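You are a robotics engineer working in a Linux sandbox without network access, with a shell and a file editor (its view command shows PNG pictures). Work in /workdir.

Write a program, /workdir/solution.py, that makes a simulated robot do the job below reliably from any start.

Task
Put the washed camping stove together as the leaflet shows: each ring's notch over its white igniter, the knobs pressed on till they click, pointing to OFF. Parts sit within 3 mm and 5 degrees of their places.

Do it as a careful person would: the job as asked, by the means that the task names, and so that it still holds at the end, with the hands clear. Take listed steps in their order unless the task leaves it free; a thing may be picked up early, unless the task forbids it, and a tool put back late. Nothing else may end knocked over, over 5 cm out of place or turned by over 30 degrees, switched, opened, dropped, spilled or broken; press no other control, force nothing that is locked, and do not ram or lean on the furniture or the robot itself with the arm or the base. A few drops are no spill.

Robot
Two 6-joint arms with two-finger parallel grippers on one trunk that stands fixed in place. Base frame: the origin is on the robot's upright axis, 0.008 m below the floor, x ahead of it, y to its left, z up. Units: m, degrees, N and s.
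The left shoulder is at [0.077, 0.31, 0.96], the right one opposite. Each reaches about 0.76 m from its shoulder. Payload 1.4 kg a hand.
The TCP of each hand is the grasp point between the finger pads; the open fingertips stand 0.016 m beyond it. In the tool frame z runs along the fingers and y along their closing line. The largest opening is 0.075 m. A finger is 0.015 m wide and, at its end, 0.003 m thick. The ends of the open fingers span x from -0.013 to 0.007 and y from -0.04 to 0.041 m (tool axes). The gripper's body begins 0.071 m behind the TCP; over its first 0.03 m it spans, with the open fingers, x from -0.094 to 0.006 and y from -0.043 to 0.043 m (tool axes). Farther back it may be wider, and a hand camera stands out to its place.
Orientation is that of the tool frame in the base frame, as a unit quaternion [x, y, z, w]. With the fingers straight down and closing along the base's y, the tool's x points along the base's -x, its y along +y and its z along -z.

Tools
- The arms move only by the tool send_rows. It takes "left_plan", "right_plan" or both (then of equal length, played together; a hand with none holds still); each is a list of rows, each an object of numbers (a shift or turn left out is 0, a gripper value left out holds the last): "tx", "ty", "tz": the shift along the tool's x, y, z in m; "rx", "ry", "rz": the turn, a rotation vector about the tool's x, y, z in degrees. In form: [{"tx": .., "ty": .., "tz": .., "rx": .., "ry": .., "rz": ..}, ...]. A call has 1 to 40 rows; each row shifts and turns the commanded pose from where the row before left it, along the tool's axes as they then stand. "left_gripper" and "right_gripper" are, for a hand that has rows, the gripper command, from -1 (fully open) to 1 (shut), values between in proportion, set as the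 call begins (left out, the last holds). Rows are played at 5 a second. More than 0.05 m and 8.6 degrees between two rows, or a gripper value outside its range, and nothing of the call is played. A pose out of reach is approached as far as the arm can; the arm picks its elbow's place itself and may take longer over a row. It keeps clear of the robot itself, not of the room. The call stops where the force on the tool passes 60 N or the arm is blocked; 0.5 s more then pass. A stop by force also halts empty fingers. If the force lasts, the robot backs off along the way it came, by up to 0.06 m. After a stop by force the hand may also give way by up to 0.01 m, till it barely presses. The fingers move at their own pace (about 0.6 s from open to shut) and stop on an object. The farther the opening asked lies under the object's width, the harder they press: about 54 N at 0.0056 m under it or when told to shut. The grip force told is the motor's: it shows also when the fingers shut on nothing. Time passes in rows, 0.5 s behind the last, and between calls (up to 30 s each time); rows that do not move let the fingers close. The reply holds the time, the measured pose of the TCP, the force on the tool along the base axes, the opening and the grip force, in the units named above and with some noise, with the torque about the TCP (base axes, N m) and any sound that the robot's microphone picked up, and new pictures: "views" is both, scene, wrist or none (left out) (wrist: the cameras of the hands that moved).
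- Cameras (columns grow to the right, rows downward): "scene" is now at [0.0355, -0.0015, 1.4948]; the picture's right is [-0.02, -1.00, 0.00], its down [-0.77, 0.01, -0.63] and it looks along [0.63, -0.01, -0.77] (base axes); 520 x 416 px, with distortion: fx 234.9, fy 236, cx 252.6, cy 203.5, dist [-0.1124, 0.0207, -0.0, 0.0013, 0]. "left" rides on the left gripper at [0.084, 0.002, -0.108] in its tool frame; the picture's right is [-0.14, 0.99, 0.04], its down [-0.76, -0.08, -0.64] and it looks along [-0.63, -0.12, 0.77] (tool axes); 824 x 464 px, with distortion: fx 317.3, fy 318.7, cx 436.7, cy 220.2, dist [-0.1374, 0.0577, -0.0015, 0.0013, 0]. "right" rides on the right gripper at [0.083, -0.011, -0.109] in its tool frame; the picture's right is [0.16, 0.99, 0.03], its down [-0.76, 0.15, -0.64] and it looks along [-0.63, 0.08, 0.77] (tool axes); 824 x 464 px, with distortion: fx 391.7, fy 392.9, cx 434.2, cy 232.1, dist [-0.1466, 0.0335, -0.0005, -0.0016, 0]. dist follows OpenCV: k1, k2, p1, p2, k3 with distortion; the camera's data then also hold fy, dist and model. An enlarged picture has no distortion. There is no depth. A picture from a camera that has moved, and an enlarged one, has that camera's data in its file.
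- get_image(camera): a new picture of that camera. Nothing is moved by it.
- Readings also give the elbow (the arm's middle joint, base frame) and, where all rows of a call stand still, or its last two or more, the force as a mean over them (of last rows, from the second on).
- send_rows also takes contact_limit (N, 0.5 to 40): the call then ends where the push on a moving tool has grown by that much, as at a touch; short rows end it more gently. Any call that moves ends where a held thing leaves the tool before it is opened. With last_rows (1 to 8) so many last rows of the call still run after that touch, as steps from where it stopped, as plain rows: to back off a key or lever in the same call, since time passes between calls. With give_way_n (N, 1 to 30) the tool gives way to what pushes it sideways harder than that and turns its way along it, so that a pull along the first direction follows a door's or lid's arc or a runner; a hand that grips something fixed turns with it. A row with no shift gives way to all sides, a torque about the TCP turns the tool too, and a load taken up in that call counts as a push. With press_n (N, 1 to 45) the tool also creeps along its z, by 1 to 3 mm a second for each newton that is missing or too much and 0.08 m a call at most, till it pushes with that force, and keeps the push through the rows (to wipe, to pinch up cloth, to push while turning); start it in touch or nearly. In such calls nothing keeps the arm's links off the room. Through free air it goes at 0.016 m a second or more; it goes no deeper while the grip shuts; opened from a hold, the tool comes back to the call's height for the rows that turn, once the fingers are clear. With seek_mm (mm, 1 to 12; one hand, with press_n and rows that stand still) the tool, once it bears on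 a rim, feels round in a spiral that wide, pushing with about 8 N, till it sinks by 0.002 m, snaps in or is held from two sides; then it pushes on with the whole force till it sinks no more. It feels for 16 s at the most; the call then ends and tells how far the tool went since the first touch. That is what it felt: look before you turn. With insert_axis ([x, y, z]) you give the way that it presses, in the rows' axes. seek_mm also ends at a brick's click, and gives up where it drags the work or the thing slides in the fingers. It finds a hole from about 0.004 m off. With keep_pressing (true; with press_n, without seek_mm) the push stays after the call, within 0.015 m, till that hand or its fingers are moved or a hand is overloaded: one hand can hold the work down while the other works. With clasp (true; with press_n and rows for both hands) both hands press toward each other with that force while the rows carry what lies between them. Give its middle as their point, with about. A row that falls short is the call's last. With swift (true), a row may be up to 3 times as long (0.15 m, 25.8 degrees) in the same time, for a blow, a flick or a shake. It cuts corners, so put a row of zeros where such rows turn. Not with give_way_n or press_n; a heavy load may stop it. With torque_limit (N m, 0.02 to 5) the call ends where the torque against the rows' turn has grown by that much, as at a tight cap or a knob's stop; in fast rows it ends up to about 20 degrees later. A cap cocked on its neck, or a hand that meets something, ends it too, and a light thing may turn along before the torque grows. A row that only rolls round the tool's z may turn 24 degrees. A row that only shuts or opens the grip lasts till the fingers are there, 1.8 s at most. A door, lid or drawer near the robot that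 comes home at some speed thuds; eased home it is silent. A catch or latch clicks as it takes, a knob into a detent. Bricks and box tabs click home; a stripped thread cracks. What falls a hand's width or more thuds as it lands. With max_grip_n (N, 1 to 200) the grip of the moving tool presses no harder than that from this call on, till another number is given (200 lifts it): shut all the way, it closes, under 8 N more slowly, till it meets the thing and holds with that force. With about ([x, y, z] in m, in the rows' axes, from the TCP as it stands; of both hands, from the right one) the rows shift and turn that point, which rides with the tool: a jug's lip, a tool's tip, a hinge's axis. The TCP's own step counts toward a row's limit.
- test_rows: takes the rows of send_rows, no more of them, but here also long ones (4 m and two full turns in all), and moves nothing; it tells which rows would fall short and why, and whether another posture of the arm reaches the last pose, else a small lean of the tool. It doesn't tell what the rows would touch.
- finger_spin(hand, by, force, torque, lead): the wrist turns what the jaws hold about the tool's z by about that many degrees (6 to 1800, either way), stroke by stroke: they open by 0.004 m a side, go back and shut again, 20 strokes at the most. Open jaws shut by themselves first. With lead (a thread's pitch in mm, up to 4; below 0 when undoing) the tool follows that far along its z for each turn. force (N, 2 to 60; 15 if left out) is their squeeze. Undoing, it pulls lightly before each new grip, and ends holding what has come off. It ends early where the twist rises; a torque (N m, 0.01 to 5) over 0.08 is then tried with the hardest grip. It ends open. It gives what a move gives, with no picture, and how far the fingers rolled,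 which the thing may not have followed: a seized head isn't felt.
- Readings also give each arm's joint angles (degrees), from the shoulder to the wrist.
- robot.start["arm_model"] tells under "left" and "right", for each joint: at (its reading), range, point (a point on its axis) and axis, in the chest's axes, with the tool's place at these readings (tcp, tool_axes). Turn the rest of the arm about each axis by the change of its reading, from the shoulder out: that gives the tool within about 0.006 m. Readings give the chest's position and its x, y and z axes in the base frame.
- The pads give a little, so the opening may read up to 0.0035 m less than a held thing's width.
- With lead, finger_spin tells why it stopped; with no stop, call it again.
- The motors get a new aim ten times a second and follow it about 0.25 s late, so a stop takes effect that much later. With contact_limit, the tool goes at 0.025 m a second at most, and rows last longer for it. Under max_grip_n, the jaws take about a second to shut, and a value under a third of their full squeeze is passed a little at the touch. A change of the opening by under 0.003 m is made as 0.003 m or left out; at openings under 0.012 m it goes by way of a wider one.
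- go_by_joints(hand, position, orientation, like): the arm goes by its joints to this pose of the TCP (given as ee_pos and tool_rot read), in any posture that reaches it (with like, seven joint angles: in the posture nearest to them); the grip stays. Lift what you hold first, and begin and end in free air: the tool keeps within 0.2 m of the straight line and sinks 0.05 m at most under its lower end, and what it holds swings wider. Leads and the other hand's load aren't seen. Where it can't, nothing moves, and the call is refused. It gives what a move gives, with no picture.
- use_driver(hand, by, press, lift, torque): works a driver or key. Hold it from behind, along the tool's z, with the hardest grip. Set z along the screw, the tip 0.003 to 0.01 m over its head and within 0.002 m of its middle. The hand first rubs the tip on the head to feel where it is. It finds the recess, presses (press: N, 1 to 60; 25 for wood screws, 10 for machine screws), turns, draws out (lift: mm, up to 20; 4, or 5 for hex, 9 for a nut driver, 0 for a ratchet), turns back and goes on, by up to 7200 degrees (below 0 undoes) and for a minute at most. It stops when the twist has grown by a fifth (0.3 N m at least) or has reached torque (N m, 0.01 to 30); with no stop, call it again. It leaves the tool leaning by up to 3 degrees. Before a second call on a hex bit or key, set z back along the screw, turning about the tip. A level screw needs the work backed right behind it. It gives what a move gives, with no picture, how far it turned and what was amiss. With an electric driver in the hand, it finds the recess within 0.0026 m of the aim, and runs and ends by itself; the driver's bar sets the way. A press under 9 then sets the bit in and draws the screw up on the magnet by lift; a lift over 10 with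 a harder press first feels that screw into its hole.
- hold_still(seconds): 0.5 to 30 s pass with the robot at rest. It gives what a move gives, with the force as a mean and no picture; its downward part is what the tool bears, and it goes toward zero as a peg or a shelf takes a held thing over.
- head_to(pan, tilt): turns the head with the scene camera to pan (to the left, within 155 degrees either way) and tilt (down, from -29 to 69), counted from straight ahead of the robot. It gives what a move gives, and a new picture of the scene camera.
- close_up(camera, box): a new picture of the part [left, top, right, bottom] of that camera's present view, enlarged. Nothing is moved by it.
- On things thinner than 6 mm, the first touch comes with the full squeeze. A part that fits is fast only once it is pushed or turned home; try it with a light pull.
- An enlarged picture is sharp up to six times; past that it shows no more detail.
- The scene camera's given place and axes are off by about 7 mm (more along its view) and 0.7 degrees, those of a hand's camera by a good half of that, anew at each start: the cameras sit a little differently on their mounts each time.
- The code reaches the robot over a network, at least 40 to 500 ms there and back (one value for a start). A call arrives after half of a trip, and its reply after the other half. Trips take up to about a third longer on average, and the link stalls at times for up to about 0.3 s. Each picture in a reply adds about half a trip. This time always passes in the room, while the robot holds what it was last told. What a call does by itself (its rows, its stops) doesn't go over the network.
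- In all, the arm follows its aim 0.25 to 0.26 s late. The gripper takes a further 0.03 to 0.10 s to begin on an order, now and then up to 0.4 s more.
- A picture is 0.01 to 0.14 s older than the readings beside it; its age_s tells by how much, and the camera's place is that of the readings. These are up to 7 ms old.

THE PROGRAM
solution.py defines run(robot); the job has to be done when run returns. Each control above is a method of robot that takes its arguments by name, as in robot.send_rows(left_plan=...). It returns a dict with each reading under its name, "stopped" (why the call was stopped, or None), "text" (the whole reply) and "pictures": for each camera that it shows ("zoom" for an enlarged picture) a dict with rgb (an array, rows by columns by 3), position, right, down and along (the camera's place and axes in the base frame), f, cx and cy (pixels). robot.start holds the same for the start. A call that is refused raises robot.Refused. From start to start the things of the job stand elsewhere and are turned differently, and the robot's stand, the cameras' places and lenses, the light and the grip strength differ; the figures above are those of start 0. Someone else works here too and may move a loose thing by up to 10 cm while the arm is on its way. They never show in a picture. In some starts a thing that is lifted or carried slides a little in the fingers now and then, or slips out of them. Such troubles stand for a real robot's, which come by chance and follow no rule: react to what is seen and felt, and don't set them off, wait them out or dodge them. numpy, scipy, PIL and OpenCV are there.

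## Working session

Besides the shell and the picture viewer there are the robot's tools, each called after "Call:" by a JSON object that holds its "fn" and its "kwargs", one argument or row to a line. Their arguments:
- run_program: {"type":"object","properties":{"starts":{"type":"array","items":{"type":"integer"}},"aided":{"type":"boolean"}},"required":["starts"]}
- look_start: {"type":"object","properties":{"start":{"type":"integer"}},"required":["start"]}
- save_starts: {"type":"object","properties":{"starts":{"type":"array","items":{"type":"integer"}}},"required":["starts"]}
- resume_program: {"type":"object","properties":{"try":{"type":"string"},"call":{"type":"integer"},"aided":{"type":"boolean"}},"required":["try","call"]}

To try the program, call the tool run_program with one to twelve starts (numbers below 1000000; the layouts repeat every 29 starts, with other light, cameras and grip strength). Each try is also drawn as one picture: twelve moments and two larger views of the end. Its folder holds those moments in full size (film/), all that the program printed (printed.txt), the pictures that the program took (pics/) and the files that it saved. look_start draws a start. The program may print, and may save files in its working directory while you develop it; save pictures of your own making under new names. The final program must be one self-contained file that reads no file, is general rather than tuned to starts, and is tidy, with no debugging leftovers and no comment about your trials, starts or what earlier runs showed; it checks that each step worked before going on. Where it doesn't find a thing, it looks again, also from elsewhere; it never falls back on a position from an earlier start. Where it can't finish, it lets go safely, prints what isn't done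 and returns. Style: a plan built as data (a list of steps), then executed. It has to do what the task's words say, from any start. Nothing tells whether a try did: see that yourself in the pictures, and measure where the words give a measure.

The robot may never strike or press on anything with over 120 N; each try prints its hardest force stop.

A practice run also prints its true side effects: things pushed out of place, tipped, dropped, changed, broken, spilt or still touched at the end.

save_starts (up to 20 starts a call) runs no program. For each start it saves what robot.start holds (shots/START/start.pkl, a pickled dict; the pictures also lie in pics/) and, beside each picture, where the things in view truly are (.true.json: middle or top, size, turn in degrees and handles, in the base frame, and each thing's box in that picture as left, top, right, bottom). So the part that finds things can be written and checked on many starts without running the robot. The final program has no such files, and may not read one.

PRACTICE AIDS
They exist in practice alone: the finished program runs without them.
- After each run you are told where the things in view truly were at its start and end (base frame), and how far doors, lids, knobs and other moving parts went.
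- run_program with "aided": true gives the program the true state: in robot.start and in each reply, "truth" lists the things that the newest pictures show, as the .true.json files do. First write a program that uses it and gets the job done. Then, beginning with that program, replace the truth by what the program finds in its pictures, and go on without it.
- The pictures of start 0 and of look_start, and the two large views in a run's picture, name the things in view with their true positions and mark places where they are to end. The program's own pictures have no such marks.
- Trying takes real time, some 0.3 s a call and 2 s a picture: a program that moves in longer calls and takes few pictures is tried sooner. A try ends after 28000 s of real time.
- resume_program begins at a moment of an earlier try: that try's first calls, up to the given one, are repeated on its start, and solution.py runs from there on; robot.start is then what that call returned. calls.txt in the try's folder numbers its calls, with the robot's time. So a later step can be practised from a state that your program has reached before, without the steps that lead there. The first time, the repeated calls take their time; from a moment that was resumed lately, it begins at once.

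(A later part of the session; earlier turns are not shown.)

```bash
cd /workdir && ls -la . src dev && wc -l src/* && cat src/j_job.py
```

```text
.:
total 40
drwxr-xr-x  9 agent agent 4096 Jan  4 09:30 .
drwxr-xr-x 22 root  root  4096 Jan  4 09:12 ..
drwxr-xr-x  4 agent agent 4096 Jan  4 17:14 dev
drwxr-xr-x  2 agent agent 4096 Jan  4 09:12 pics
drwxr-xr-x 82 agent agent 4096 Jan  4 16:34 runs
drwxr-xr-x 65 agent agent 4096 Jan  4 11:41 shots
-rw-r--r--  1 agent agent   92 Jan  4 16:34 solution.py
drwxr-xr-x  2 agent agent 4096 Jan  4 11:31 src
drwxr-xr-x  3 agent agent 4096 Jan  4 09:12 start0
drwxr-xr-x  3 agent agent 4096 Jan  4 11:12 v

dev:
total 53896
drwxr-xr-x 4 agent agent     4096 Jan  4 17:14 .
drwxr-xr-x 9 agent agent     4096 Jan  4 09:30 ..
drwxr-xr-x 2 agent agent     4096 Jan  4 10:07 __pycache__
-rw-r--r-- 1 agent agent     1713 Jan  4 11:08 b1.py
-rw-r--r-- 1 agent agent     3750 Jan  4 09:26 base.py
-rw-r--r-- 1 agent agent      871 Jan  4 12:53 bl.py
-rw-r--r-- 1 agent agent      473 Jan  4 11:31 build.py
-rw-r--r-- 1 agent agent     1987 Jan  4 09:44 c1.py
-rw-r--r-- 1 agent agent     2321 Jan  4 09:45 c2.py
-rw-r--r-- 1 agent agent     1811 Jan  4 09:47 c3.py
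-rw-r--r-- 1 agent agent      688 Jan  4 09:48 c4.py
-rw-r--r-- 1 agent agent     1296 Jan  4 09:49 c5.py
-rw-r--r-- 1 agent agent 54677095 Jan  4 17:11 caps.pkl
-rw-r--r-- 1 agent agent     1291 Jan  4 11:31 d1.py
-rw-r--r-- 1 agent agent     2020 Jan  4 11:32 d2.py
-rw-r--r-- 1 agent agent      612 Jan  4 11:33 d3.py
-rw-r--r-- 1 agent agent      576 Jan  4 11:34 d4.py
-rw-r--r-- 1 agent agent    17208 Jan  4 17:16 e.py
-rw-r--r-- 1 agent agent      355 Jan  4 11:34 ed.py
-rw-r--r-- 1 agent agent     5840 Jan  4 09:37 ef.py
-rw-r--r-- 1 agent agent      607 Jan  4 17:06 f1.py
-rw-r--r-- 1 agent agent      838 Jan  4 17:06 f2.py
-rw-r--r-- 1 agent agent      996 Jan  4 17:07 f3.py
-rw-r--r-- 1 agent agent      480 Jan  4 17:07 f4.py
-rw-r--r-- 1 agent agent      544 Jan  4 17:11 f5.py
-rw-r--r-- 1 agent agent      691 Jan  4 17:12 f6.py
-rw-r--r-- 1 agent agent     1068 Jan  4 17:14 f7.py
-rw-r--r-- 1 agent agent    89673 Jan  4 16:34 fallback_034.py
-rw-r--r-- 1 agent agent      931 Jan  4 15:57 fx.py
-rw-r--r-- 1 agent agent      916 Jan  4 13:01 g1.py
-rw-r--r-- 1 agent agent     1520 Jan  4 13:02 g2.py
-rw-r--r-- 1 agent agent      637 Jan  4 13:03 g3.py
-rw-r--r-- 1 agent agent      392 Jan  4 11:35 h1.py
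-rw-r--r-- 1 agent agent      465 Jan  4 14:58 h2.py
-rw-r--r-- 1 agent agent     8503 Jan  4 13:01 harness.py
-rw-r--r-- 1 agent agent      820 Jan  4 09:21 kin0.py
-rw-r--r-- 1 agent agent     1032 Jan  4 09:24 lay.py
-rw-r--r-- 1 agent agent    70870 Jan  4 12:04 layouts.pkl
-rw-r--r-- 1 agent agent     1725 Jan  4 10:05 lib.py
-rw-r--r-- 1 agent agent      313 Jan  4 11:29 lk.py
-rw-r--r-- 1 agent agent      771 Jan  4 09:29 m1.py
-rw-r--r-- 1 agent agent     1621 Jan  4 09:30 m2.py
-rw-r--r-- 1 agent agent      682 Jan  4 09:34 m3.py
-rw-r--r-- 1 agent agent     1802 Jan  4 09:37 m4.py
-rw-r--r-- 1 agent agent      811 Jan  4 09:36 m5.py
-rw-r--r-- 1 agent agent     2073 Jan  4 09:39 m6.py
-rw-r--r-- 1 agent agent      644 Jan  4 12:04 mk.py
-rw-r--r-- 1 agent agent     4144 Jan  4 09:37 models.py
-rw-r--r-- 1 agent agent      598 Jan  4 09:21 mont.py
-rw-r--r-- 1 agent agent     1130 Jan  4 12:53 mv.py
-rw-r--r-- 1 agent agent      567 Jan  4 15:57 ns.py
-rw-r--r-- 1 agent agent      987 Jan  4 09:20 overview.py
-rw-r--r-- 1 agent agent     1989 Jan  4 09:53 p1.py
-rw-r--r-- 1 agent agent      808 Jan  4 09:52 p2.py
-rw-r--r-- 1 agent agent     3147 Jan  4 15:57 p3.py
-rw-r--r-- 1 agent agent     1093 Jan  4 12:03 p4.py
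-rwxr-xr-x 1 agent agent      171 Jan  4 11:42 pp.sh
-rw-r--r-- 1 agent agent     1200 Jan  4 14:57 q1.py
-rw-r--r-- 1 agent agent      540 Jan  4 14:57 q2.py
-rw-r--r-- 1 agent agent       15 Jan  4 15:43 resume.txt
-rw-r--r-- 1 agent agent      562 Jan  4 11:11 rp.py
-rw-r--r-- 1 agent agent      662 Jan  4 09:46 s1.py
-rw-r--r-- 1 agent agent     1246 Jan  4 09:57 s2.py
-rw-r--r-- 1 agent agent      695 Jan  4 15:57 s5.py
-rwxr-xr-x 1 agent agent      207 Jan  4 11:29 sg.sh
drwxr-xr-x 2 agent agent     4096 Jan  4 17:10 src_035
-rw-r--r-- 1 agent agent       92 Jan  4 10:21 stub.py
-rw-r--r-- 1 agent agent      676 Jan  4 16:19 t1.py
-rw-r--r-- 1 agent agent     2020 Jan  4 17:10 t2.py
-rw-r--r-- 1 agent agent     1892 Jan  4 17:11 t3.py
-rw-r--r-- 1 agent agent      349 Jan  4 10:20 t4.py
-rw-r--r-- 1 agent agent     2083 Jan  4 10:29 t5.py
-rw-r--r-- 1 agent agent      404 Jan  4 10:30 t6.py
-rw-r--r-- 1 agent agent      785 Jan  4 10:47 t7.py
-rw-r--r-- 1 agent agent     1641 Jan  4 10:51 t8.py
-rw-r--r-- 1 agent agent      858 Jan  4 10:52 t9.py
-rwxr-xr-x 1 agent agent      213 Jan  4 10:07 tr.sh
-rw-r--r-- 1 agent agent      673 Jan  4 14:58 tt.py
-rw-r--r-- 1 agent agent      598 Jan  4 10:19 tx.py
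-rw-r--r-- 1 agent agent     1477 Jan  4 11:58 why.py

src:
total 128
drwxr-xr-x 2 agent agent  4096 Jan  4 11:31 .
drwxr-xr-x 9 agent agent  4096 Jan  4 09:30 ..
-rw-r--r-- 1 agent agent   379 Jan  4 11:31 _doc.txt
-rw-r--r-- 1 agent agent  2712 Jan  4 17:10 a_geometry.py
-rw-r--r-- 1 agent agent  5243 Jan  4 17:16 b_shape.py
-rw-r--r-- 1 agent agent  6198 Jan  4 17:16 c_models.py
-rw-r--r-- 1 agent agent 11664 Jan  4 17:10 d_vision.py
-rw-r--r-- 1 agent agent  6027 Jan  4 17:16 e_kinematics.py
-rw-r--r-- 1 agent agent  7302 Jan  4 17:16 f_world.py
-rw-r--r-- 1 agent agent 18713 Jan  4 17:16 g_planning.py
-rw-r--r-- 1 agent agent 14618 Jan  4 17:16 h_survey.py
-rw-r--r-- 1 agent agent  8622 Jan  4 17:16 i_arm.py
-rw-r--r-- 1 agent agent 20152 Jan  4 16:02 j_job.py
     6 src/_doc.txt
    96 src/a_geometry.py
    98 src/b_shape.py
   118 src/c_models.py
   243 src/d_vision.py
   113 src/e_kinematics.py
   157 src/f_world.py
   325 src/g_planning.py
   268 src/h_survey.py
   170 src/i_arm.py
   433 src/j_job.py
  2027 total
# ---------------------------------------------------------------- the job

HEAD_AIMS = ((5, 56), (25, 52), (-20, 52), (0, 42), (0, 66))
USUAL_HEIGHT = 0.795     # of a stove's top on a table; only the first guess at its distance
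ENTRY = {"ring": RING_SPIGOT, "cap": CAP_SPIGOT, "support": WELL_DEPTH, "knob": SPINDLE_TOP - COLLAR_TOP}
EASY_REACH = 0.675       # from a shoulder's axis to a burner
MOST_DRAWN = 0.040       # the stove stays this near to where it stood
KNOB_FORCES = (8, 14, 20, 25, 30, 34, 38, 42, 46)


class Job:
    def __init__(self, robot):
        self.head = Head(robot)
        self.arms = [Arm(robot, name) for name in SIDES]
        self.aims = list(HEAD_AIMS)
        self.world = self.stove_home = self.taken_at = None
        self.calibrated = self.surveyed = self.upset = False
        self.missing = [Part(kind, size) for kind in ("ring", "cap") for size in RING_RADIUS]
        self.missing += [Part(kind) for kind in ("support", "knob") for _ in BAYS]

    # ---- moving about

    def park(self, busy=None):
        for arm in self.arms:
            if arm is not busy and distance(arm.reading, arm.rest) > 0.05:
                goal = arm.calibration.true_pose(arm.rest)
                if self.world:
                    self.travel(arm, goal)
                else:
                    arm.follow(sweep(arm.side, arm.pose, goal))

    def travel(self, arm, goal, opening=None):
        self.surveyed = False
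        arm.follow(clear_path(self.world, arm, goal, opening or arm.width), opening)

    # ---- getting to know the place

    def find_stove(self):
        self.park()
        for aim in HEAD_AIMS:
            look = self.head.look(aim, USUAL_HEIGHT - STOVE_HEIGHT * MM)
            self.world = find_stove(look, USUAL_HEIGHT)
            if self.world:
                camera = look.whole.pose
                levelled = nudged(camera, np.r_[0, 0, 0, np.cross(self.world.stove[:3, 2], UP)])
                self.head.tilt_error, self.head.eye = inv(look.whole.told) @ levelled, look.whole.eye
                self.world.stove = levelled @ inv(camera) @ self.world.stove
                self.aims.sort(key=lambda other: other != aim)
                return
        raise Setback("the stove is not in sight")

    def sight_stove(self, arm, view):
        """Where the stove shows in a hand camera's picture, searched as widely as the arm may be off."""
        world, centre = self.world, arm.pose[:3, 3]
        screens = [arm.fingers(), *world.screens()]

        def fit_from(start, reaches):
            return fit([view], world.shape(), world.stove, [0.02] * 3 + [0.1] * 3, np.array(reaches) * MM,
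                       screens, frame(origin=centre), start)

        if view.eye[2] < world.stove[2, 3] + 35 * MM:
            return None
        best = fit_from(None, [4, 2, 1, 1])
        searches = [(turns(2 * DEG, 2 * DEG, centre), shifts(16 * MM, 4 * MM, np.eye(3)))]
        if not self.calibrated:
            searches.append((turns(7.5 * DEG, 2.5 * DEG, centre), shifts(18 * MM, 3 * MM)))
        for swings, moves in searches:
            if best.share < 0.75:
                matches = match(view, world.shape(), swings @ world.stove, moves, 2 * MM, screens)
                fits = [fit_from(pose, [7, 5, 4, 3, 2, 2, 1, 1]) for _, pose in matches[:12]]
                best = max([best] + [other for other in fits if other.count > 55], key=lambda result: result.share)
        trace("stove", arm, best, offset(arm.pose, world.stove @ inv(best.pose) @ arm.pose), [view], screens)  #DEV
        return best if best.share > 0.7 and best.count > 40 else None

    def calibrate(self):
        """Look at the stove with each hand from several sides, to learn the arms' errors and the stove's size."""
        world, sightings = self.world, []
        for arm in self.arms:
            mounted, count = False, 0
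            self.park(arm)
            for pose in viewpoints(world, arm):
                self.travel(arm, pose, WIDEST)
                mounted = mounted or arm.find_fingers()
                result = mounted and self.sight_stove(arm, arm.picture())
                if result:
                    tool, noise = inv(result.pose) @ arm.pose, 2 * result.doubt
                    sightings.append((arm, arm.bent, tool @ arm.mount, noise))
                    arm.calibration.learn(arm.bent, world.stove @ tool, noise)
                    count += 1
            if count < 3:
                raise Setback(f"the {arm.name} hand's camera does not make out the stove")
        stove, scale, eye = world.stove, world.scale, self.head.eye

        def misfit(factor):
            world.stove, world.scale = frame(stove[:3, :3], eye + (stove[:3, 3] - eye) * factor), scale * factor
            total = 0
            for arm in self.arms:
                arm.calibration = Calibration(arm.side)
            for arm, reading, camera, noise in sightings:
                arm.calibration.fade(reading)
                seen = world.stove @ frame(camera[:3, :3], camera[:3, 3] * factor) @ inv(arm.mount)
                total += np.log(20 + arm.calibration.learn(reading, seen, noise))
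            return total

        misfit(min(np.arange(0.93, 1.07, 0.001), key=misfit))
        self.calibrated, self.stove_home = True, world.stove
        trace("scale", self)  #DEV

    def is_there(self, look, part):
        """Whether the head sees a part where it was last known; if so, its pose is brought up to date."""
        world, point = self.world, part.pose[:3, 3]
        result = examine(world, look.best_view(point), part, part.pose, 3 * MM)
        if result.quality < 0.75 or part.kind == "ring":
            result = examine(world, look.detail(point, 1.7 * part.radius * world.mm), part, part.pose, 4 * MM)
        trace("still", str(part), result, offset(part.pose, result.pose))  #DEV
        if part.bay is None:
            part.pose = result.pose
            return result.quality > CONVINCING
        # A fitted part is half hidden by the others, so it takes clear evidence to doubt it.
        if result.quality > 0.75 and norm(offset(part.pose, result.pose)[:3]) > 3 * MM:
            return world.is_seated(replace(part, pose=result.pose), part.bay)
        return result.quality > 0.35 or result.count < 12 and result.share > 0.3

    def survey(self):
        """Look over the table with the hands out of the way, and find anew whatever is not where it was."""
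        world = self.world
        self.park()
        look = self.head.look(self.aims[0], world.table)
        if not follow_stove(look, world):
            raise Setback("the stove is not in sight")
        for part in sorted(world.parts, key=lambda part: -KINDS.index(part.kind)):
            if not world.is_covered(part) and not self.is_there(look, part):
                world.parts.remove(part)
                self.missing.append(part)
                part.bay = None
        if self.missing:
            find_parts(look, world, self.missing)
        if world.extent is None:
            corners = apply(world.stove, level(rectangle(-240, 240, -120, 120), 0) * world.mm)
            world.extent = np.vstack([corners] + [apply(part.pose, level(part.outline, 0) * world.mm)
                                                  for part in world.parts])
        self.surveyed = True
        trace("survey", self)  #DEV

    def has_next_parts(self):
        """Whether all parts are found of the kind that is to be fitted next."""
        kind = next((kind for kind in KINDS if self.world.empty_bays(kind)), None)
        return all(part.kind != kind for part in self.missing)

    def search(self):
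        """Look for missing parts from elsewhere: with the head turned, then with each hand."""
        def looks():
            for aim in self.aims[1:]:
                yield self.head.look(aim, self.world.table), ()
            for arm in self.arms:
                self.park(arm)
                for pose in lookouts(self.world, arm):
                    self.travel(arm, pose, WIDEST)
                    yield self.look(arm), [arm.fingers()]

        for look, screens in looks():
            find_parts(look, self.world, self.missing, screens)
            if self.has_next_parts():
                return
        raise Setback("not in sight: " + ", ".join(map(str, self.missing)))

    # ---- looking with a hand

    def look(self, arm):
        """A look from the hand; where it shows the stove, it also tells where the hand is."""
        look = Look(arm)
        result = self.sight_stove(arm, look.whole)
        if result:
            arm.calibration.learn(arm.bent, self.world.stove @ inv(result.pose) @ arm.pose, 2 * result.doubt)
            look.whole.pose = arm.pose @ arm.mount
        return look

    def spot(self, arm, part, least=0.55, tilt=0.0):
        """Measure with the hand's camera where a standing part is; a fit under the least quality means it is gone."""
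        view = self.look(arm).detail(self.world.middle(part), 1.5 * part.radius * self.world.mm + 10 * MM)
        result = examine(self.world, view, part, part.pose, 10 * MM, rise=4 * MM, tilt=tilt + DEG / 2,
                         screens=[arm.fingers()])
        trace("spot", self, arm, part, result, [view])  #DEV
        if result.quality < least:
            raise Setback(f"the {part} is not where it was")
        return result

    def check_hold(self, arm, lead=0.25):
        """Make sure that the part is still in the fingers, and measure how it lies there."""
        world, part = self.world, arm.load
        if arm.width < 2.5 * MM:
            raise Setback(f"the {part} has slipped out of the fingers")
        look = self.look(arm)
        part.pose = arm.pose @ arm.hold
        view = look.detail(world.middle(part), 1.5 * part.radius * world.mm)
        result = examine_held(world, view, part, arm.fingers(), lead)
        trace("hold", self, arm, part, result, [view])  #DEV
        if result.quality > 0.45:
            part.pose, arm.hold = result.pose, inv(arm.pose) @ result.pose

    # ---- carrying

    def close_on(self, arm, width, thing):
        arm.set_fingers(0)
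        trace("width", arm.width, width)  #DEV
        if not -4 * MM < arm.width - width < 1.5 * MM:
            raise Setback(f"the fingers have not closed squarely on the {thing}")

    def take(self, leg):
        part, arm, grip = leg.part, leg.arm, leg.grip
        reach = inv(part.pose) @ leg.source @ grip.pose
        self.park(arm)
        self.travel(arm, vantage(arm.side, part.pose @ reach), grip.opening)
        part.pose = self.spot(arm, part).pose
        self.travel(arm, raised(part.pose @ reach, 24 * MM))
        closer = self.spot(arm, part, least=0.2)
        if closer.share > 0.8:
            part.pose = closer.pose
        arm.settle(raised(part.pose @ reach, 18 * MM), 1.5 * MM)
        if arm.lower(part.pose @ reach, 10 * MM) > 3 * MM:
            raise Setback(f"the fingers don't get down to the {part}")
        arm.settle(part.pose @ reach, 1.5 * MM)
        self.close_on(arm, grip.width, part)
        hold = inv(arm.pose) @ part.pose @ reach @ inv(grip.pose)
        hold[1, 3] = 0
        arm.load, arm.hold, arm.weight, arm.sounds = part, hold, WEIGHT[part.kind], []
        self.taken_at = arm.pose @ hold, arm.pose
        freed = way_out(self.world, part) @ arm.pose
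        for height in (HOVER / 5, HOVER, HOVER):
            arm.follow([raised(freed, height)], pace=0.01)
            arm.weigh(height / HOVER)
        self.check_hold(arm)

    def can_stand(self, arm, goal):
        """Whether the hand can bring its load to a pose, the way that it now lies in the fingers."""
        tool = goal @ inv(arm.hold)
        return arm.leeway(tool) > -2 * DEG and hand_gaps(self.world, tool, arm.width, arm.load) > -3 * MM

    def tool_over(self, arm, seat, height):
        if not self.can_stand(arm, seat):
            raise Setback(f"the {arm.load} has slid too far in the fingers")
        return raised(seat, height) @ inv(arm.hold)

    def line_up(self, arm, seat, height):
        """Bring the load over its seat, as the hand's camera sees both."""
        for _ in range(3):
            arm.settle(self.tool_over(arm, seat, height), 1 * MM)
            before = arm.pose @ arm.hold
            self.check_hold(arm)
            if distance(before, arm.load.pose) < 2 * MM:
                break
        if distance(arm.calibration.measured_at, arm.bent) > 0.06:
            raise Setback(f"the {arm.name} hand's camera does not make out the stove")
        arm.settle(self.tool_over(arm, seat, height), 0.8 * MM)

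    def insert(self, arm, part, seat):
        entry = ENTRY[part.kind] * self.world.mm
        self.travel(arm, self.tool_over(arm, seat, HOVER + 10 * MM * (part.kind == "support")))
        arm.weigh(0.5)
        self.check_hold(arm)
        for _ in range(3):
            self.line_up(arm, seat, entry + 5 * MM)
            if arm.lower(seat @ inv(arm.hold), 3 * MM) > entry / 3:
                arm.rub(seat @ inv(arm.hold))
                trace("seek", offset(seat, arm.pose @ arm.hold))  #DEV
                arm.lower(seat @ inv(arm.hold), 3 * MM)
            self.check_hold(arm)
            foot = apply(inv(seat) @ part.pose, level(part.outline, 0) * self.world.mm)
            trace("foot", foot[:, 2].max(), offset(seat, part.pose))  #DEV
            if foot[:, 2].max() < 0.7 * entry:
                return
            arm.follow([arm.pose, raised(seat, HOVER) @ inv(arm.hold)], pace=0.01)
            self.check_hold(arm, lead=0.06)
        raise Setback(f"the {part} does not go into its place")

    def click(self, arm):
        """Press the knob in the fingers down, harder and harder till it is heard to snap on."""
        for force in KNOB_FORCES:
            arm.press(force)
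            trace("press", force, arm.force, arm.sounds)  #DEV
            if {"snap", "click"} & set(arm.sounds):
                arm.press(force / 3)
                return True
        return False

    def release(self, arm, opening):
        arm.press(0)
        arm.set_fingers(opening)
        arm.load = None
        arm.rise(HOVER)

    def put_down(self, arm, place, tool):
        """Stand the load on a level place, which itself rights one that has swivelled beyond the hand's reach."""
        tool = place @ inv(arm.hold) if self.can_stand(arm, place) else tool
        self.travel(arm, raised(tool, HOVER))
        arm.weigh(0.5)
        self.look(arm)
        arm.lower(raised(tool, -1 * MM), 8 * MM)

    def stand(self, leg):
        """Carry the part to the end of a leg and leave it there; a knob must have clicked on its spindle."""
        part, arm, goal = leg.part, leg.arm, leg.goal
        if leg.last:
            self.insert(arm, part, goal)
            if part.kind == "knob" and not self.click(arm):
                raise Setback("the knob does not click")
        else:
            self.put_down(arm, goal, goal @ leg.grip.pose)
        self.release(arm, leg.grip.opening)
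        part.pose = goal
        self.travel(arm, vantage(arm.side, goal @ leg.grip.pose))
        part.pose = self.spot(arm, part, tilt=3 * DEG).pose

    def fit_part(self, part):
        world, bay = self.world, self.world.bay_for(part)
        for _ in range(6):
            leg = plan_leg(world, self.arms, part, world.seat(part.kind, bay))
            if leg is None:
                break
            trace("leg", str(leg.part), bay, leg)  #DEV
            part.tries += 1
            self.take(leg)
            self.stand(leg)
            if leg.last:  #DEV
                trace("seated", str(part), offset(leg.goal, part.pose), world.is_seated(part, bay))  #DEV
            if world.is_seated(part, bay):
                part.bay = bay
                return
            part.tries -= not leg.last
        part.tries += 1
        raise Setback(f"the {part} can't be brought to its place")

    def fit_next(self, kind):
        self.fit_part(min(self.world.loose(kind), key=lambda part: (part.tries, part.pose[0, 3])))

    def let_go(self):
        """Put whatever is still in a hand back where it was taken, and lift the hands clear."""
        for arm in self.arms:
            if arm.load:
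                arm.rise(HOVER)
            if arm.load and arm.width > 3 * MM:
                self.put_down(arm, *self.taken_at)
            if distance(arm.reading, arm.rest) > 0.05:
                self.release(arm, min(arm.width + 8 * MM, WIDEST))
        self.upset = self.surveyed = False

    # ---- bringing the burners within reach

    def overreach(self):
        """The bay whose burner is farthest from its nearer arm, that arm, and the way to draw the stove."""
        ways = np.array([[(SHOULDER * [1, arm.side, 0] - self.world.seat("ring", bay)[:3, 3]) * [1, 1, 0]
                          for arm in self.arms] for bay in range(len(BAYS))])
        bay = norm(ways, axis=2).min(1).argmax()
        nearer = norm(ways[bay], axis=1).argmin()
        allowed = MOST_DRAWN - norm(offset(self.stove_home, self.world.stove)[:3])
        length = min(norm(ways[bay, nearer]) - EASY_REACH, allowed)
        return bay, self.arms[nearer], unit(ways[bay, nearer]) * max(length, 0)

    def is_in_reach(self):
        return norm(self.overreach()[2]) < 8 * MM or not self.world.empty_bays("support")

    def draw_stove(self):
        """Slide the stove a little nearer by one of its bare spindles."""
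        bay, arm, way = self.overreach()
        spindle = self.world.on_stove(BAYS[bay], SPINDLE_Y, COLLAR_TOP + 1.5)[:3, 3]
        tools = np.array([pinch(spindle, np.arctan2(-way[1], -way[0]), lean) for lean in LEANS])
        tool = tools[np.argmax(arm.leeway(raised(tools, HOVER)) > 3 * DEG)]
        self.park(arm)
        self.travel(arm, raised(tool, HOVER), 22 * MM)
        self.look(arm)
        arm.settle(raised(tool, 16 * MM), 1.5 * MM)
        arm.lower(tool, 8 * MM)
        self.close_on(arm, SPINDLE_WIDTH * self.world.mm, "spindle")
        arm.drag(way + 14 * MM * unit(way))
        arm.drag(-12 * MM * unit(way))    # back off any part that it has pushed along, to leave room for the fingers
        self.release(arm, 22 * MM)


# ---------------------------------------------------------------- the plan

@dataclass(frozen=True)
class Step:
    name: str
    act: object
    is_done: object
    tries: int
    optional: bool = False


def fitting(name, kind):
    return Step(name, lambda job: job.fit_next(kind), lambda job: not job.world.empty_bays(kind), 16)


PREPARATION = [
    Step("let go after a setback", Job.let_go, lambda job: not job.upset, 80),
    Step("find the stove", Job.find_stove, lambda job: job.world is not None, 3),
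    Step("learn the arms' errors", Job.calibrate, lambda job: job.calibrated, 3),
    Step("look over the table with the hands clear", Job.survey, lambda job: job.surveyed, 80),
    Step("look for missing parts from elsewhere", Job.search, Job.has_next_parts, 4),
    Step("bring the burners within reach", Job.draw_stove, Job.is_in_reach, 3, optional=True),
]
ASSEMBLY = [
    fitting("seat the rings with their notches over the igniters", "ring"),
    fitting("put the caps on the rings", "cap"),
    fitting("set the pan supports into the wells", "support"),
    fitting("press the knobs on, pointing to OFF", "knob"),
]
PLAN = PREPARATION + ASSEMBLY


def attempt(step, job):
    try:
        step.act(job)
    except (Setback, job.head.robot.Refused) as setback:
        trace("SETBACK", setback)  #DEV
        print(f"{step.name}: {setback}")
        job.upset = True


def run(robot):
    """Always take the first step of the plan that is not done; after any move, that is a new look."""
    job, taken = Job(robot), []

    def is_due(step):
        return not step.is_done(job) and not (step.optional and taken.count(step) >= step.tries)

    while step := next(filter(is_due, PLAN), None):
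        if taken.count(step) >= step.tries:
            print("Not done:", "; ".join(step.name for step in ASSEMBLY if not (job.world and step.is_done(job))))
            return
        taken.append(step)
        attempt(step, job)
    print("The stove is put together.")
```

```bash
cd /workdir && cat src/h_survey.py
```

```text
# ---------------------------------------------------------------- looking over the table

CONVINCING = 0.62        # the least quality of a fit that is believed
FINE = np.array([2.5, 1.2, 0.8, 0.8]) * MM
NEAR_YAWS = {"ring": range(-6, 7, 2), "cap": [0], "knob": [-10, 0, 10], "support": [-3, 0, 3]}
EVERY_YAW = {"ring": range(0, 360, 2), "cap": [0], "knob": range(0, 360, 10), "support": range(-45, 45, 3)}
# How high the outlines of a part lie that show from above, and how far inside its radius.
OUTLINES = {"support": (4, [-1, 8]), "cap": (7, [-1]), "knob": (5, [-2]), "ring": (22, [0, 8, 15])}


def take_picture(robot, camera, box=None):
    if box is None:
        return View(robot.get_image(camera=camera)["pictures"][camera])
    return View(robot.close_up(camera=camera, box=[int(edge) for edge in box])["pictures"]["zoom"])


def spun(pose, degrees):
    return pose @ upright((0, 0, 0), np.asarray(degrees) * DEG)


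class Look:
    """What a camera sees from one place: a whole picture, and enlarged ones as they are needed."""

    def __init__(self, camera):
        self.camera = camera
        self.whole = camera.picture()
        self.tiles, self.details = [], []

    def enlarged(self, pixel, zoom):
        size = np.round(self.whole.size / zoom)
        corner = np.round(np.clip(pixel - size / 2, 0, self.whole.size - size))
        return self.camera.picture(np.r_[corner, corner + size])

    @property
    def views(self):
        return [self.whole, *self.tiles]

    def best_view(self, point):
        """The tile that has the point farthest from its border, else the whole picture."""
        def room(view):
            pixel = view.project(point)
            return 20 if view is self.whole else min(*pixel, *(view.size - pixel))
        return max(self.views, key=room)

    def detail(self, point, radius):
        """A picture that shows a ball round the point as sharply as is of use."""
        for view in self.details:
            if view.holds(view.project(point), radius / view.pixel_size(point)):
                return view
        pixel = self.whole.pixel_size(point)
        zoom = min(self.whole.size[1] * pixel / (2 * radius), pixel / (0.1 * MM), 6)
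        if zoom < 1.3:
            return self.whole
        self.details.append(self.enlarged(self.whole.project(point), zoom))
        return self.details[-1]


class Head:
    """The scene camera."""

    def __init__(self, robot):
        self.robot, self.aim = robot, None
        self.tilt_error, self.eye = np.eye(4), None

    def picture(self, box=None):
        view = take_picture(self.robot, "scene", box)
        view.pose = view.told @ self.tilt_error
        return view

    def look(self, aim, height):
        """A look with three tiles along the band of the table that the arms can reach."""
        if aim != self.aim:
            self.robot.head_to(pan=aim[0], tilt=aim[1])
            self.aim = aim
        look = Look(self)
        row = look.whole.project(apply(upright((0, 0, height), aim[0] * DEG), (0.52, 0, 0)))[1]
        look.tiles = [look.enlarged((column, row), 2.7) for column in np.linspace(0, look.whole.size[0], 3)]
        return look


def find_stove(look, height):
    """The world with just the stove in it, if the head's look shows it."""
    spread, found = [0.02] * 3 + [0.02, 0.02, 0.1], []
    for pose, scale in stove_guesses(look.views, height):
        for sizes in itertools.permutations(RING_RADIUS):
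            result = fit(look.tiles, shape_of("stove", sizes, scale), pose, spread, np.array([6, 4, 2, 2]) * MM)
            found.append((result.share * (result.count > 120), World(result.pose, scale, sizes)))
        if max(share for share, _ in found) > 0.8:
            break
    share, world = max(found, key=lambda pair: pair[0], default=(0, None))
    trace("found", share, world and world.sizes, result)  #DEV
    if share < 0.6:
        return None
    views = [look.detail(world.on_stove(x, 0, 0)[:3, 3], 0.17) for x in (-120, 120)]
    world.stove = fit(views, world.shape(), world.stove, spread, np.array([3, 2, 1]) * MM).pose
    return world


def follow_stove(look, world):
    """Keep up with the stove if it has slid over the table; tells whether the head's look shows it."""
    def fit_from(pose):
        return fit(look.tiles, world.shape(), pose, [0.02, 0.02, 1e-5, 1e-5, 1e-5, 0.1],
                   np.array([6, 4, 2, 2]) * MM, world.screens())

    best = fit_from(world.stove)
    if best.share < 0.75:
        fits = [fit_from(pose) for pose, _ in stove_guesses(look.views, world.stove[2, 3])]
        best = max(fits + [best], key=lambda result: result.count)
    trace("follow", best, offset(world.stove, best.pose))  #DEV
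    if best.share > 0.5 and distance(world.stove, best.pose) > 1.2 * MM:
        world.move_stove(best.pose)
    return best.share > 0.5


def likely_places(views, world, part):
    """Where edges of any colour follow the part's outline, on the table and on the stove; then its seats."""
    height, insets = OUTLINES[part.kind]
    for floor in (world.table, world.stove[2, 3]):
        top = TopView(views, floor + height * world.mm)
        grain, scores = top.grain(), []
        reach = int(1.6 * part.radius * world.mm / top.CELL)
        cells = np.dstack(np.indices([2 * reach + 1] * 2)) - reach
        squares = (abs(cells @ rotation(UP * yaw * DEG)[:2, :2]).max(2) for yaw in range(0, 90, 4))
        for radii in squares if part.kind == "support" else [norm(cells, axis=2)]:
            weights = sum(np.exp(-((radii * top.CELL / world.mm - part.radius + inset) / 1.5) ** 2) for inset in insets)
            pattern = (np.dstack(np.gradient(radii)) @ [1, 1j]) ** 2 * weights / weights.sum()
            scores.append(correlate(grain, pattern.astype(np.complex64), "same", "fft").real)
        points = top.peaks(top.blurred(np.max(scores, 0), 3 * MM), 0.03, 0.18, 24)
        places = [upright([*point[:2], world.floor(point)]) for point in points]
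        yield from [place for place in places if abs(place[2, 3] - floor) < 0.01 and world.is_free(place)][:8]
    yield from (world.seat(part.kind, bay) for bay in world.empty_bays(part.kind))


def notch_bearing(view, ring, pose, mm, screens):
    """How many degrees round from a ring's -y its plain top face looks cut."""
    rims = np.vstack([level(circle(ring.radius - inset, 360), RING_TOP) for inset in (3.2, 4.2, 5.2)])
    points = apply(spun(pose, -90), rims * mm)
    colours = sample(view.rgb, view.project(points).reshape(3, 360, 2)).astype(float)
    usual = median_filter(colours, (1, 61, 1), mode="wrap")
    odd = np.minimum(norm(colours - usual, axis=2) / (norm(usual, axis=2) + 30), 0.2)
    odd *= in_sight(points, view.eye, screens).reshape(3, 360)
    return wrapped(uniform_filter1d(odd.mean(0), round(NOTCH / (ring.radius - 4.2) / DEG), mode="wrap").argmax(), 360)


def best_of(fits):
    return max(fits, key=lambda result: result.quality, default=Fit(np.eye(4)))


def contour_fits(world, view, part, poses, reach, screens, keep=1):
    """Fits of a part's outlines and creases, begun from those of the poses that match best within some reach."""
    shape, step = world.shape(part).untoned(), max(reach / 7, 1.5 * MM)
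    return [fit([view], shape, pose, [5 * MM, 5 * MM, 2 * MM] + [10 * DEG] * 3, np.r_[2 * step, FINE], screens,
                frame(origin=world.middle(replace(part, pose=pose))))
            for _, pose in match(view, shape, poses, shifts(reach, step), step / 2.2, screens, keep)[:16]]


def examine(world, view, part, guess, reach, yaws=NEAR_YAWS, rise=0.0, tilt=0.0, screens=()):
    """The best fit of a part that may be off a guess by some reach, rise and tilt, and turned by any of the yaws."""
    shape, screens = world.shape(part), [*screens, *world.screens(part)]
    if replace(part, pose=guess).is_tumbled:
        return best_of(contour_fits(world, view, part, guess[None], reach, screens, keep=5))
    step = max(reach / 6, 1.3 * view.pixel_size(guess[:3, 3]))
    spread = [5 * MM] * 2 + [rise + 0.3 * MM] + [tilt + 0.2 * DEG] * 2 + [1e-5 if part.kind == "cap" else 10 * DEG]

    def fit_from(pose):
        return fit([view], shape, pose, spread, FINE[part.kind == "ring":], screens, about=pose)

    tilts = frame(rotation(grid(tilt, 2 * step / (part.radius * world.mm), np.eye(3)[:2])))
    poses = (spun(guess, yaws[part.kind])[:, None] @ tilts).reshape(-1, 4, 4)
    moves = (shifts(reach, step)[:, None] @ shifts(rise, step, [UP])).reshape(-1, 4, 4)
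    best = best_of(fit_from(pose) for _, pose in match(view, shape, poses, moves, step / 2.6, screens, keep=2)[:5])
    if part.kind == "ring" and best.quality > 0.4:
        bearing = notch_bearing(view, part, best.pose, world.mm, screens)
        if abs(bearing) > 7:
            turned = best_of(map(fit_from, spun(best.pose, [bearing - 2, bearing + 2])))
            trace("notch", bearing, best, turned)  #DEV
            best = turned if turned.quality > best.quality - 0.05 else best
    return best


def examine_held(world, view, part, fingers, lead):
    """The fit of a part in the fingers; one that has slid or swivelled there must be better by some lead."""
    shape, screens = world.shape(part), [fingers, *world.screens(part)]
    pads = fingers[1] @ frame(origin=(0, 0, 0.01))

    def fit_from(pose):
        return fit([view], shape, pose, [1 * MM, 0.5 * MM, 1 * MM, 1 * DEG, 3 * DEG, 1 * DEG], FINE, screens, pads)

    unmoved = fit_from(part.pose)
    if unmoved.quality + lead > 0.95:
        return unmoved
    swivels = pads @ frame(rotation(grid(40 * DEG, 2 * DEG, np.eye(3)[1:2]))) @ inv(pads) @ part.pose
    matches = match(view, shape, swivels, shifts(12 * MM, 1.5 * MM, pads[:3, [0, 2]].T), 0.6 * MM, screens)
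    nearby = sorted(matches, key=lambda pair: 2.5 * distance(part.pose, pair[1]) - pair[0])
    fits = [fit_from(pose) for _, pose in nearby[:6] + matches[:3]]
    better = [result for result in fits if result.quality > unmoved.quality + lead and result.count > unmoved.count]
    return max(better, key=lambda result: result.quality - 2.5 * distance(part.pose, result.pose), default=unmoved)


def turn_under_cap(world, view, ring, fingers):
    """How far a ring is turned on its burner, as told by the slots that peep out under the cap; 0 if none do."""
    slimmer = frame(np.diag([0.9, 0.9, 1]), 1 * MM * UP)
    parts = [replace(part, pose=part.pose @ slimmer) if part.kind == "cap" else part for part in world.parts]
    result = examine(replace(world, parts=parts), view, ring, ring.pose, 2 * MM, rise=1 * MM, screens=[fingers])
    return yaw_of(inv(world.stove) @ result.pose) * (result.quality > 0.4)


def either_side_up(world, view, cap, pose, screens):
    """The pose of a cap with this outline, upside down if its spigot shows."""
    turned_over = pose @ frame(rotation((0, np.pi, 0)), 2 * WAIST["cap"] * world.mm * UP)
    poses = sorted([pose, turned_over], key=tilt_of)
    plain, spigot = (fit([view], world.shape(cap).untoned(), guess, [2 * MM, 2 * MM, 0.3 * MM, 0.01, 0.01, 1e-5],
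                         FINE[1:], [*screens, *world.screens(cap)]).quality for guess in poses)
    trace("side", plain, spigot)  #DEV
    return poses[int(spigot > 0.76 * plain)]


def find_standing(look, world, part, screens=()):
    """The pose of a part that a look shows level on the table or the stove, else None."""
    for place in likely_places(look.views, world, part):
        view = look.detail(place[:3, 3], 1.9 * part.radius * world.mm)
        result = examine(world, view, part, place, 10 * MM, EVERY_YAW, screens=screens)
        trace("lead", str(part), place[:3, 3], result)  #DEV
        if result.quality > CONVINCING:
            return either_side_up(world, view, part, result.pose, screens) if part.kind == "cap" else result.pose
    return None


def changed_places(look, earlier, world, part):
    """Where the part could rest so as to account for edges that an earlier look lacks."""
    lift, eye = HEIGHT[part.kind] / 2 * world.mm, look.whole.eye
    top, before = (TopView(some.views, world.table + lift) for some in (look, earlier))
    news = np.maximum(abs(top.grain()) - cv2.dilate(abs(before.grain()), top.disc(4 * MM)), 0)
    known = unit(np.array([world.middle(other) - eye for other in world.parts if other.kind == part.kind] + [UP]))
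    for point in top.peaks(top.blurred(news, 0.7 * part.radius * world.mm), 0.03, 0.02, 4):
        if norm(known - unit(point - eye), axis=1).min() > DEG:
            ray = point - lift * UP + np.outer(np.arange(0.16, -0.01, -0.002), unit(eye - point))
            on_floor, on_thing = np.argmax(ray[:, 2] < world.floor(ray)), np.argmax(world.gaps(ray) < 0)
            yield from ray[[on_floor, on_thing][:1 + (on_floor > on_thing + 4)]]


def attitudes(kind):
    """Evenly spread ways in which a fallen part may be turned."""
    most, step, spins = {"knob": (180, 18, range(0, 180, 30)), "support": (32, 8, range(0, 90, 8))}.get(kind, (180, 15, [0]))
    angles = [(bearing, tilt, spin) for tilt in range(0, most + 1, step) for spin in spins
              for bearing in np.linspace(0, 360, 1 + int(360 / step * np.sin(tilt * DEG)), endpoint=False)]
    return Rotation.from_euler("ZYZ", angles, degrees=True).as_matrix()


def find_fallen(look, earlier, world, part):
    """The pose of a part that has come to lie anyhow since an earlier look from the same place, else None."""
    def merit(result):
        is_steady = any(abs(tilt_of(result.pose) / DEG - tilt) < 5 for tilt in LYING.get(part.kind, [0]))
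        return result.quality + 0.1 * is_steady - 4 * result.pose[2, 3]

    axes, half, fits = attitudes(part.kind), HEIGHT[part.kind] / 2 * world.mm, []
    for place in changed_places(look, earlier, world, part):
        view = look.detail(place + half * UP, 1.9 * part.radius * world.mm)
        poses = frame(axes, place + half * (UP - axes[:, :, 2]))
        sunk = place[2] - apply(poses, part.hull * world.mm)[..., 2].min(1)
        poses = frame(origin=np.outer(sunk, (view.eye - place) / (view.eye - place)[2])) @ poses
        results = contour_fits(world, view, part, poses, (7 + part.radius / 3) * MM, world.screens(part))
        fits += [(result, view) for result in results if result.quality > CONVINCING and result.count > 30]
        trace("fallen", str(part), place, *[f"{r.quality:.2f}/{r.count}/{tilt_of(r.pose) / DEG:.0f}" for r in sorted(results, key=merit)[::-1][:5]])  #DEV
    if not fits:
        return None
    result, view = max(fits, key=lambda pair: merit(pair[0]))
    return either_side_up(world, view, part, result.pose, ()) if part.kind == "cap" else result.pose
```

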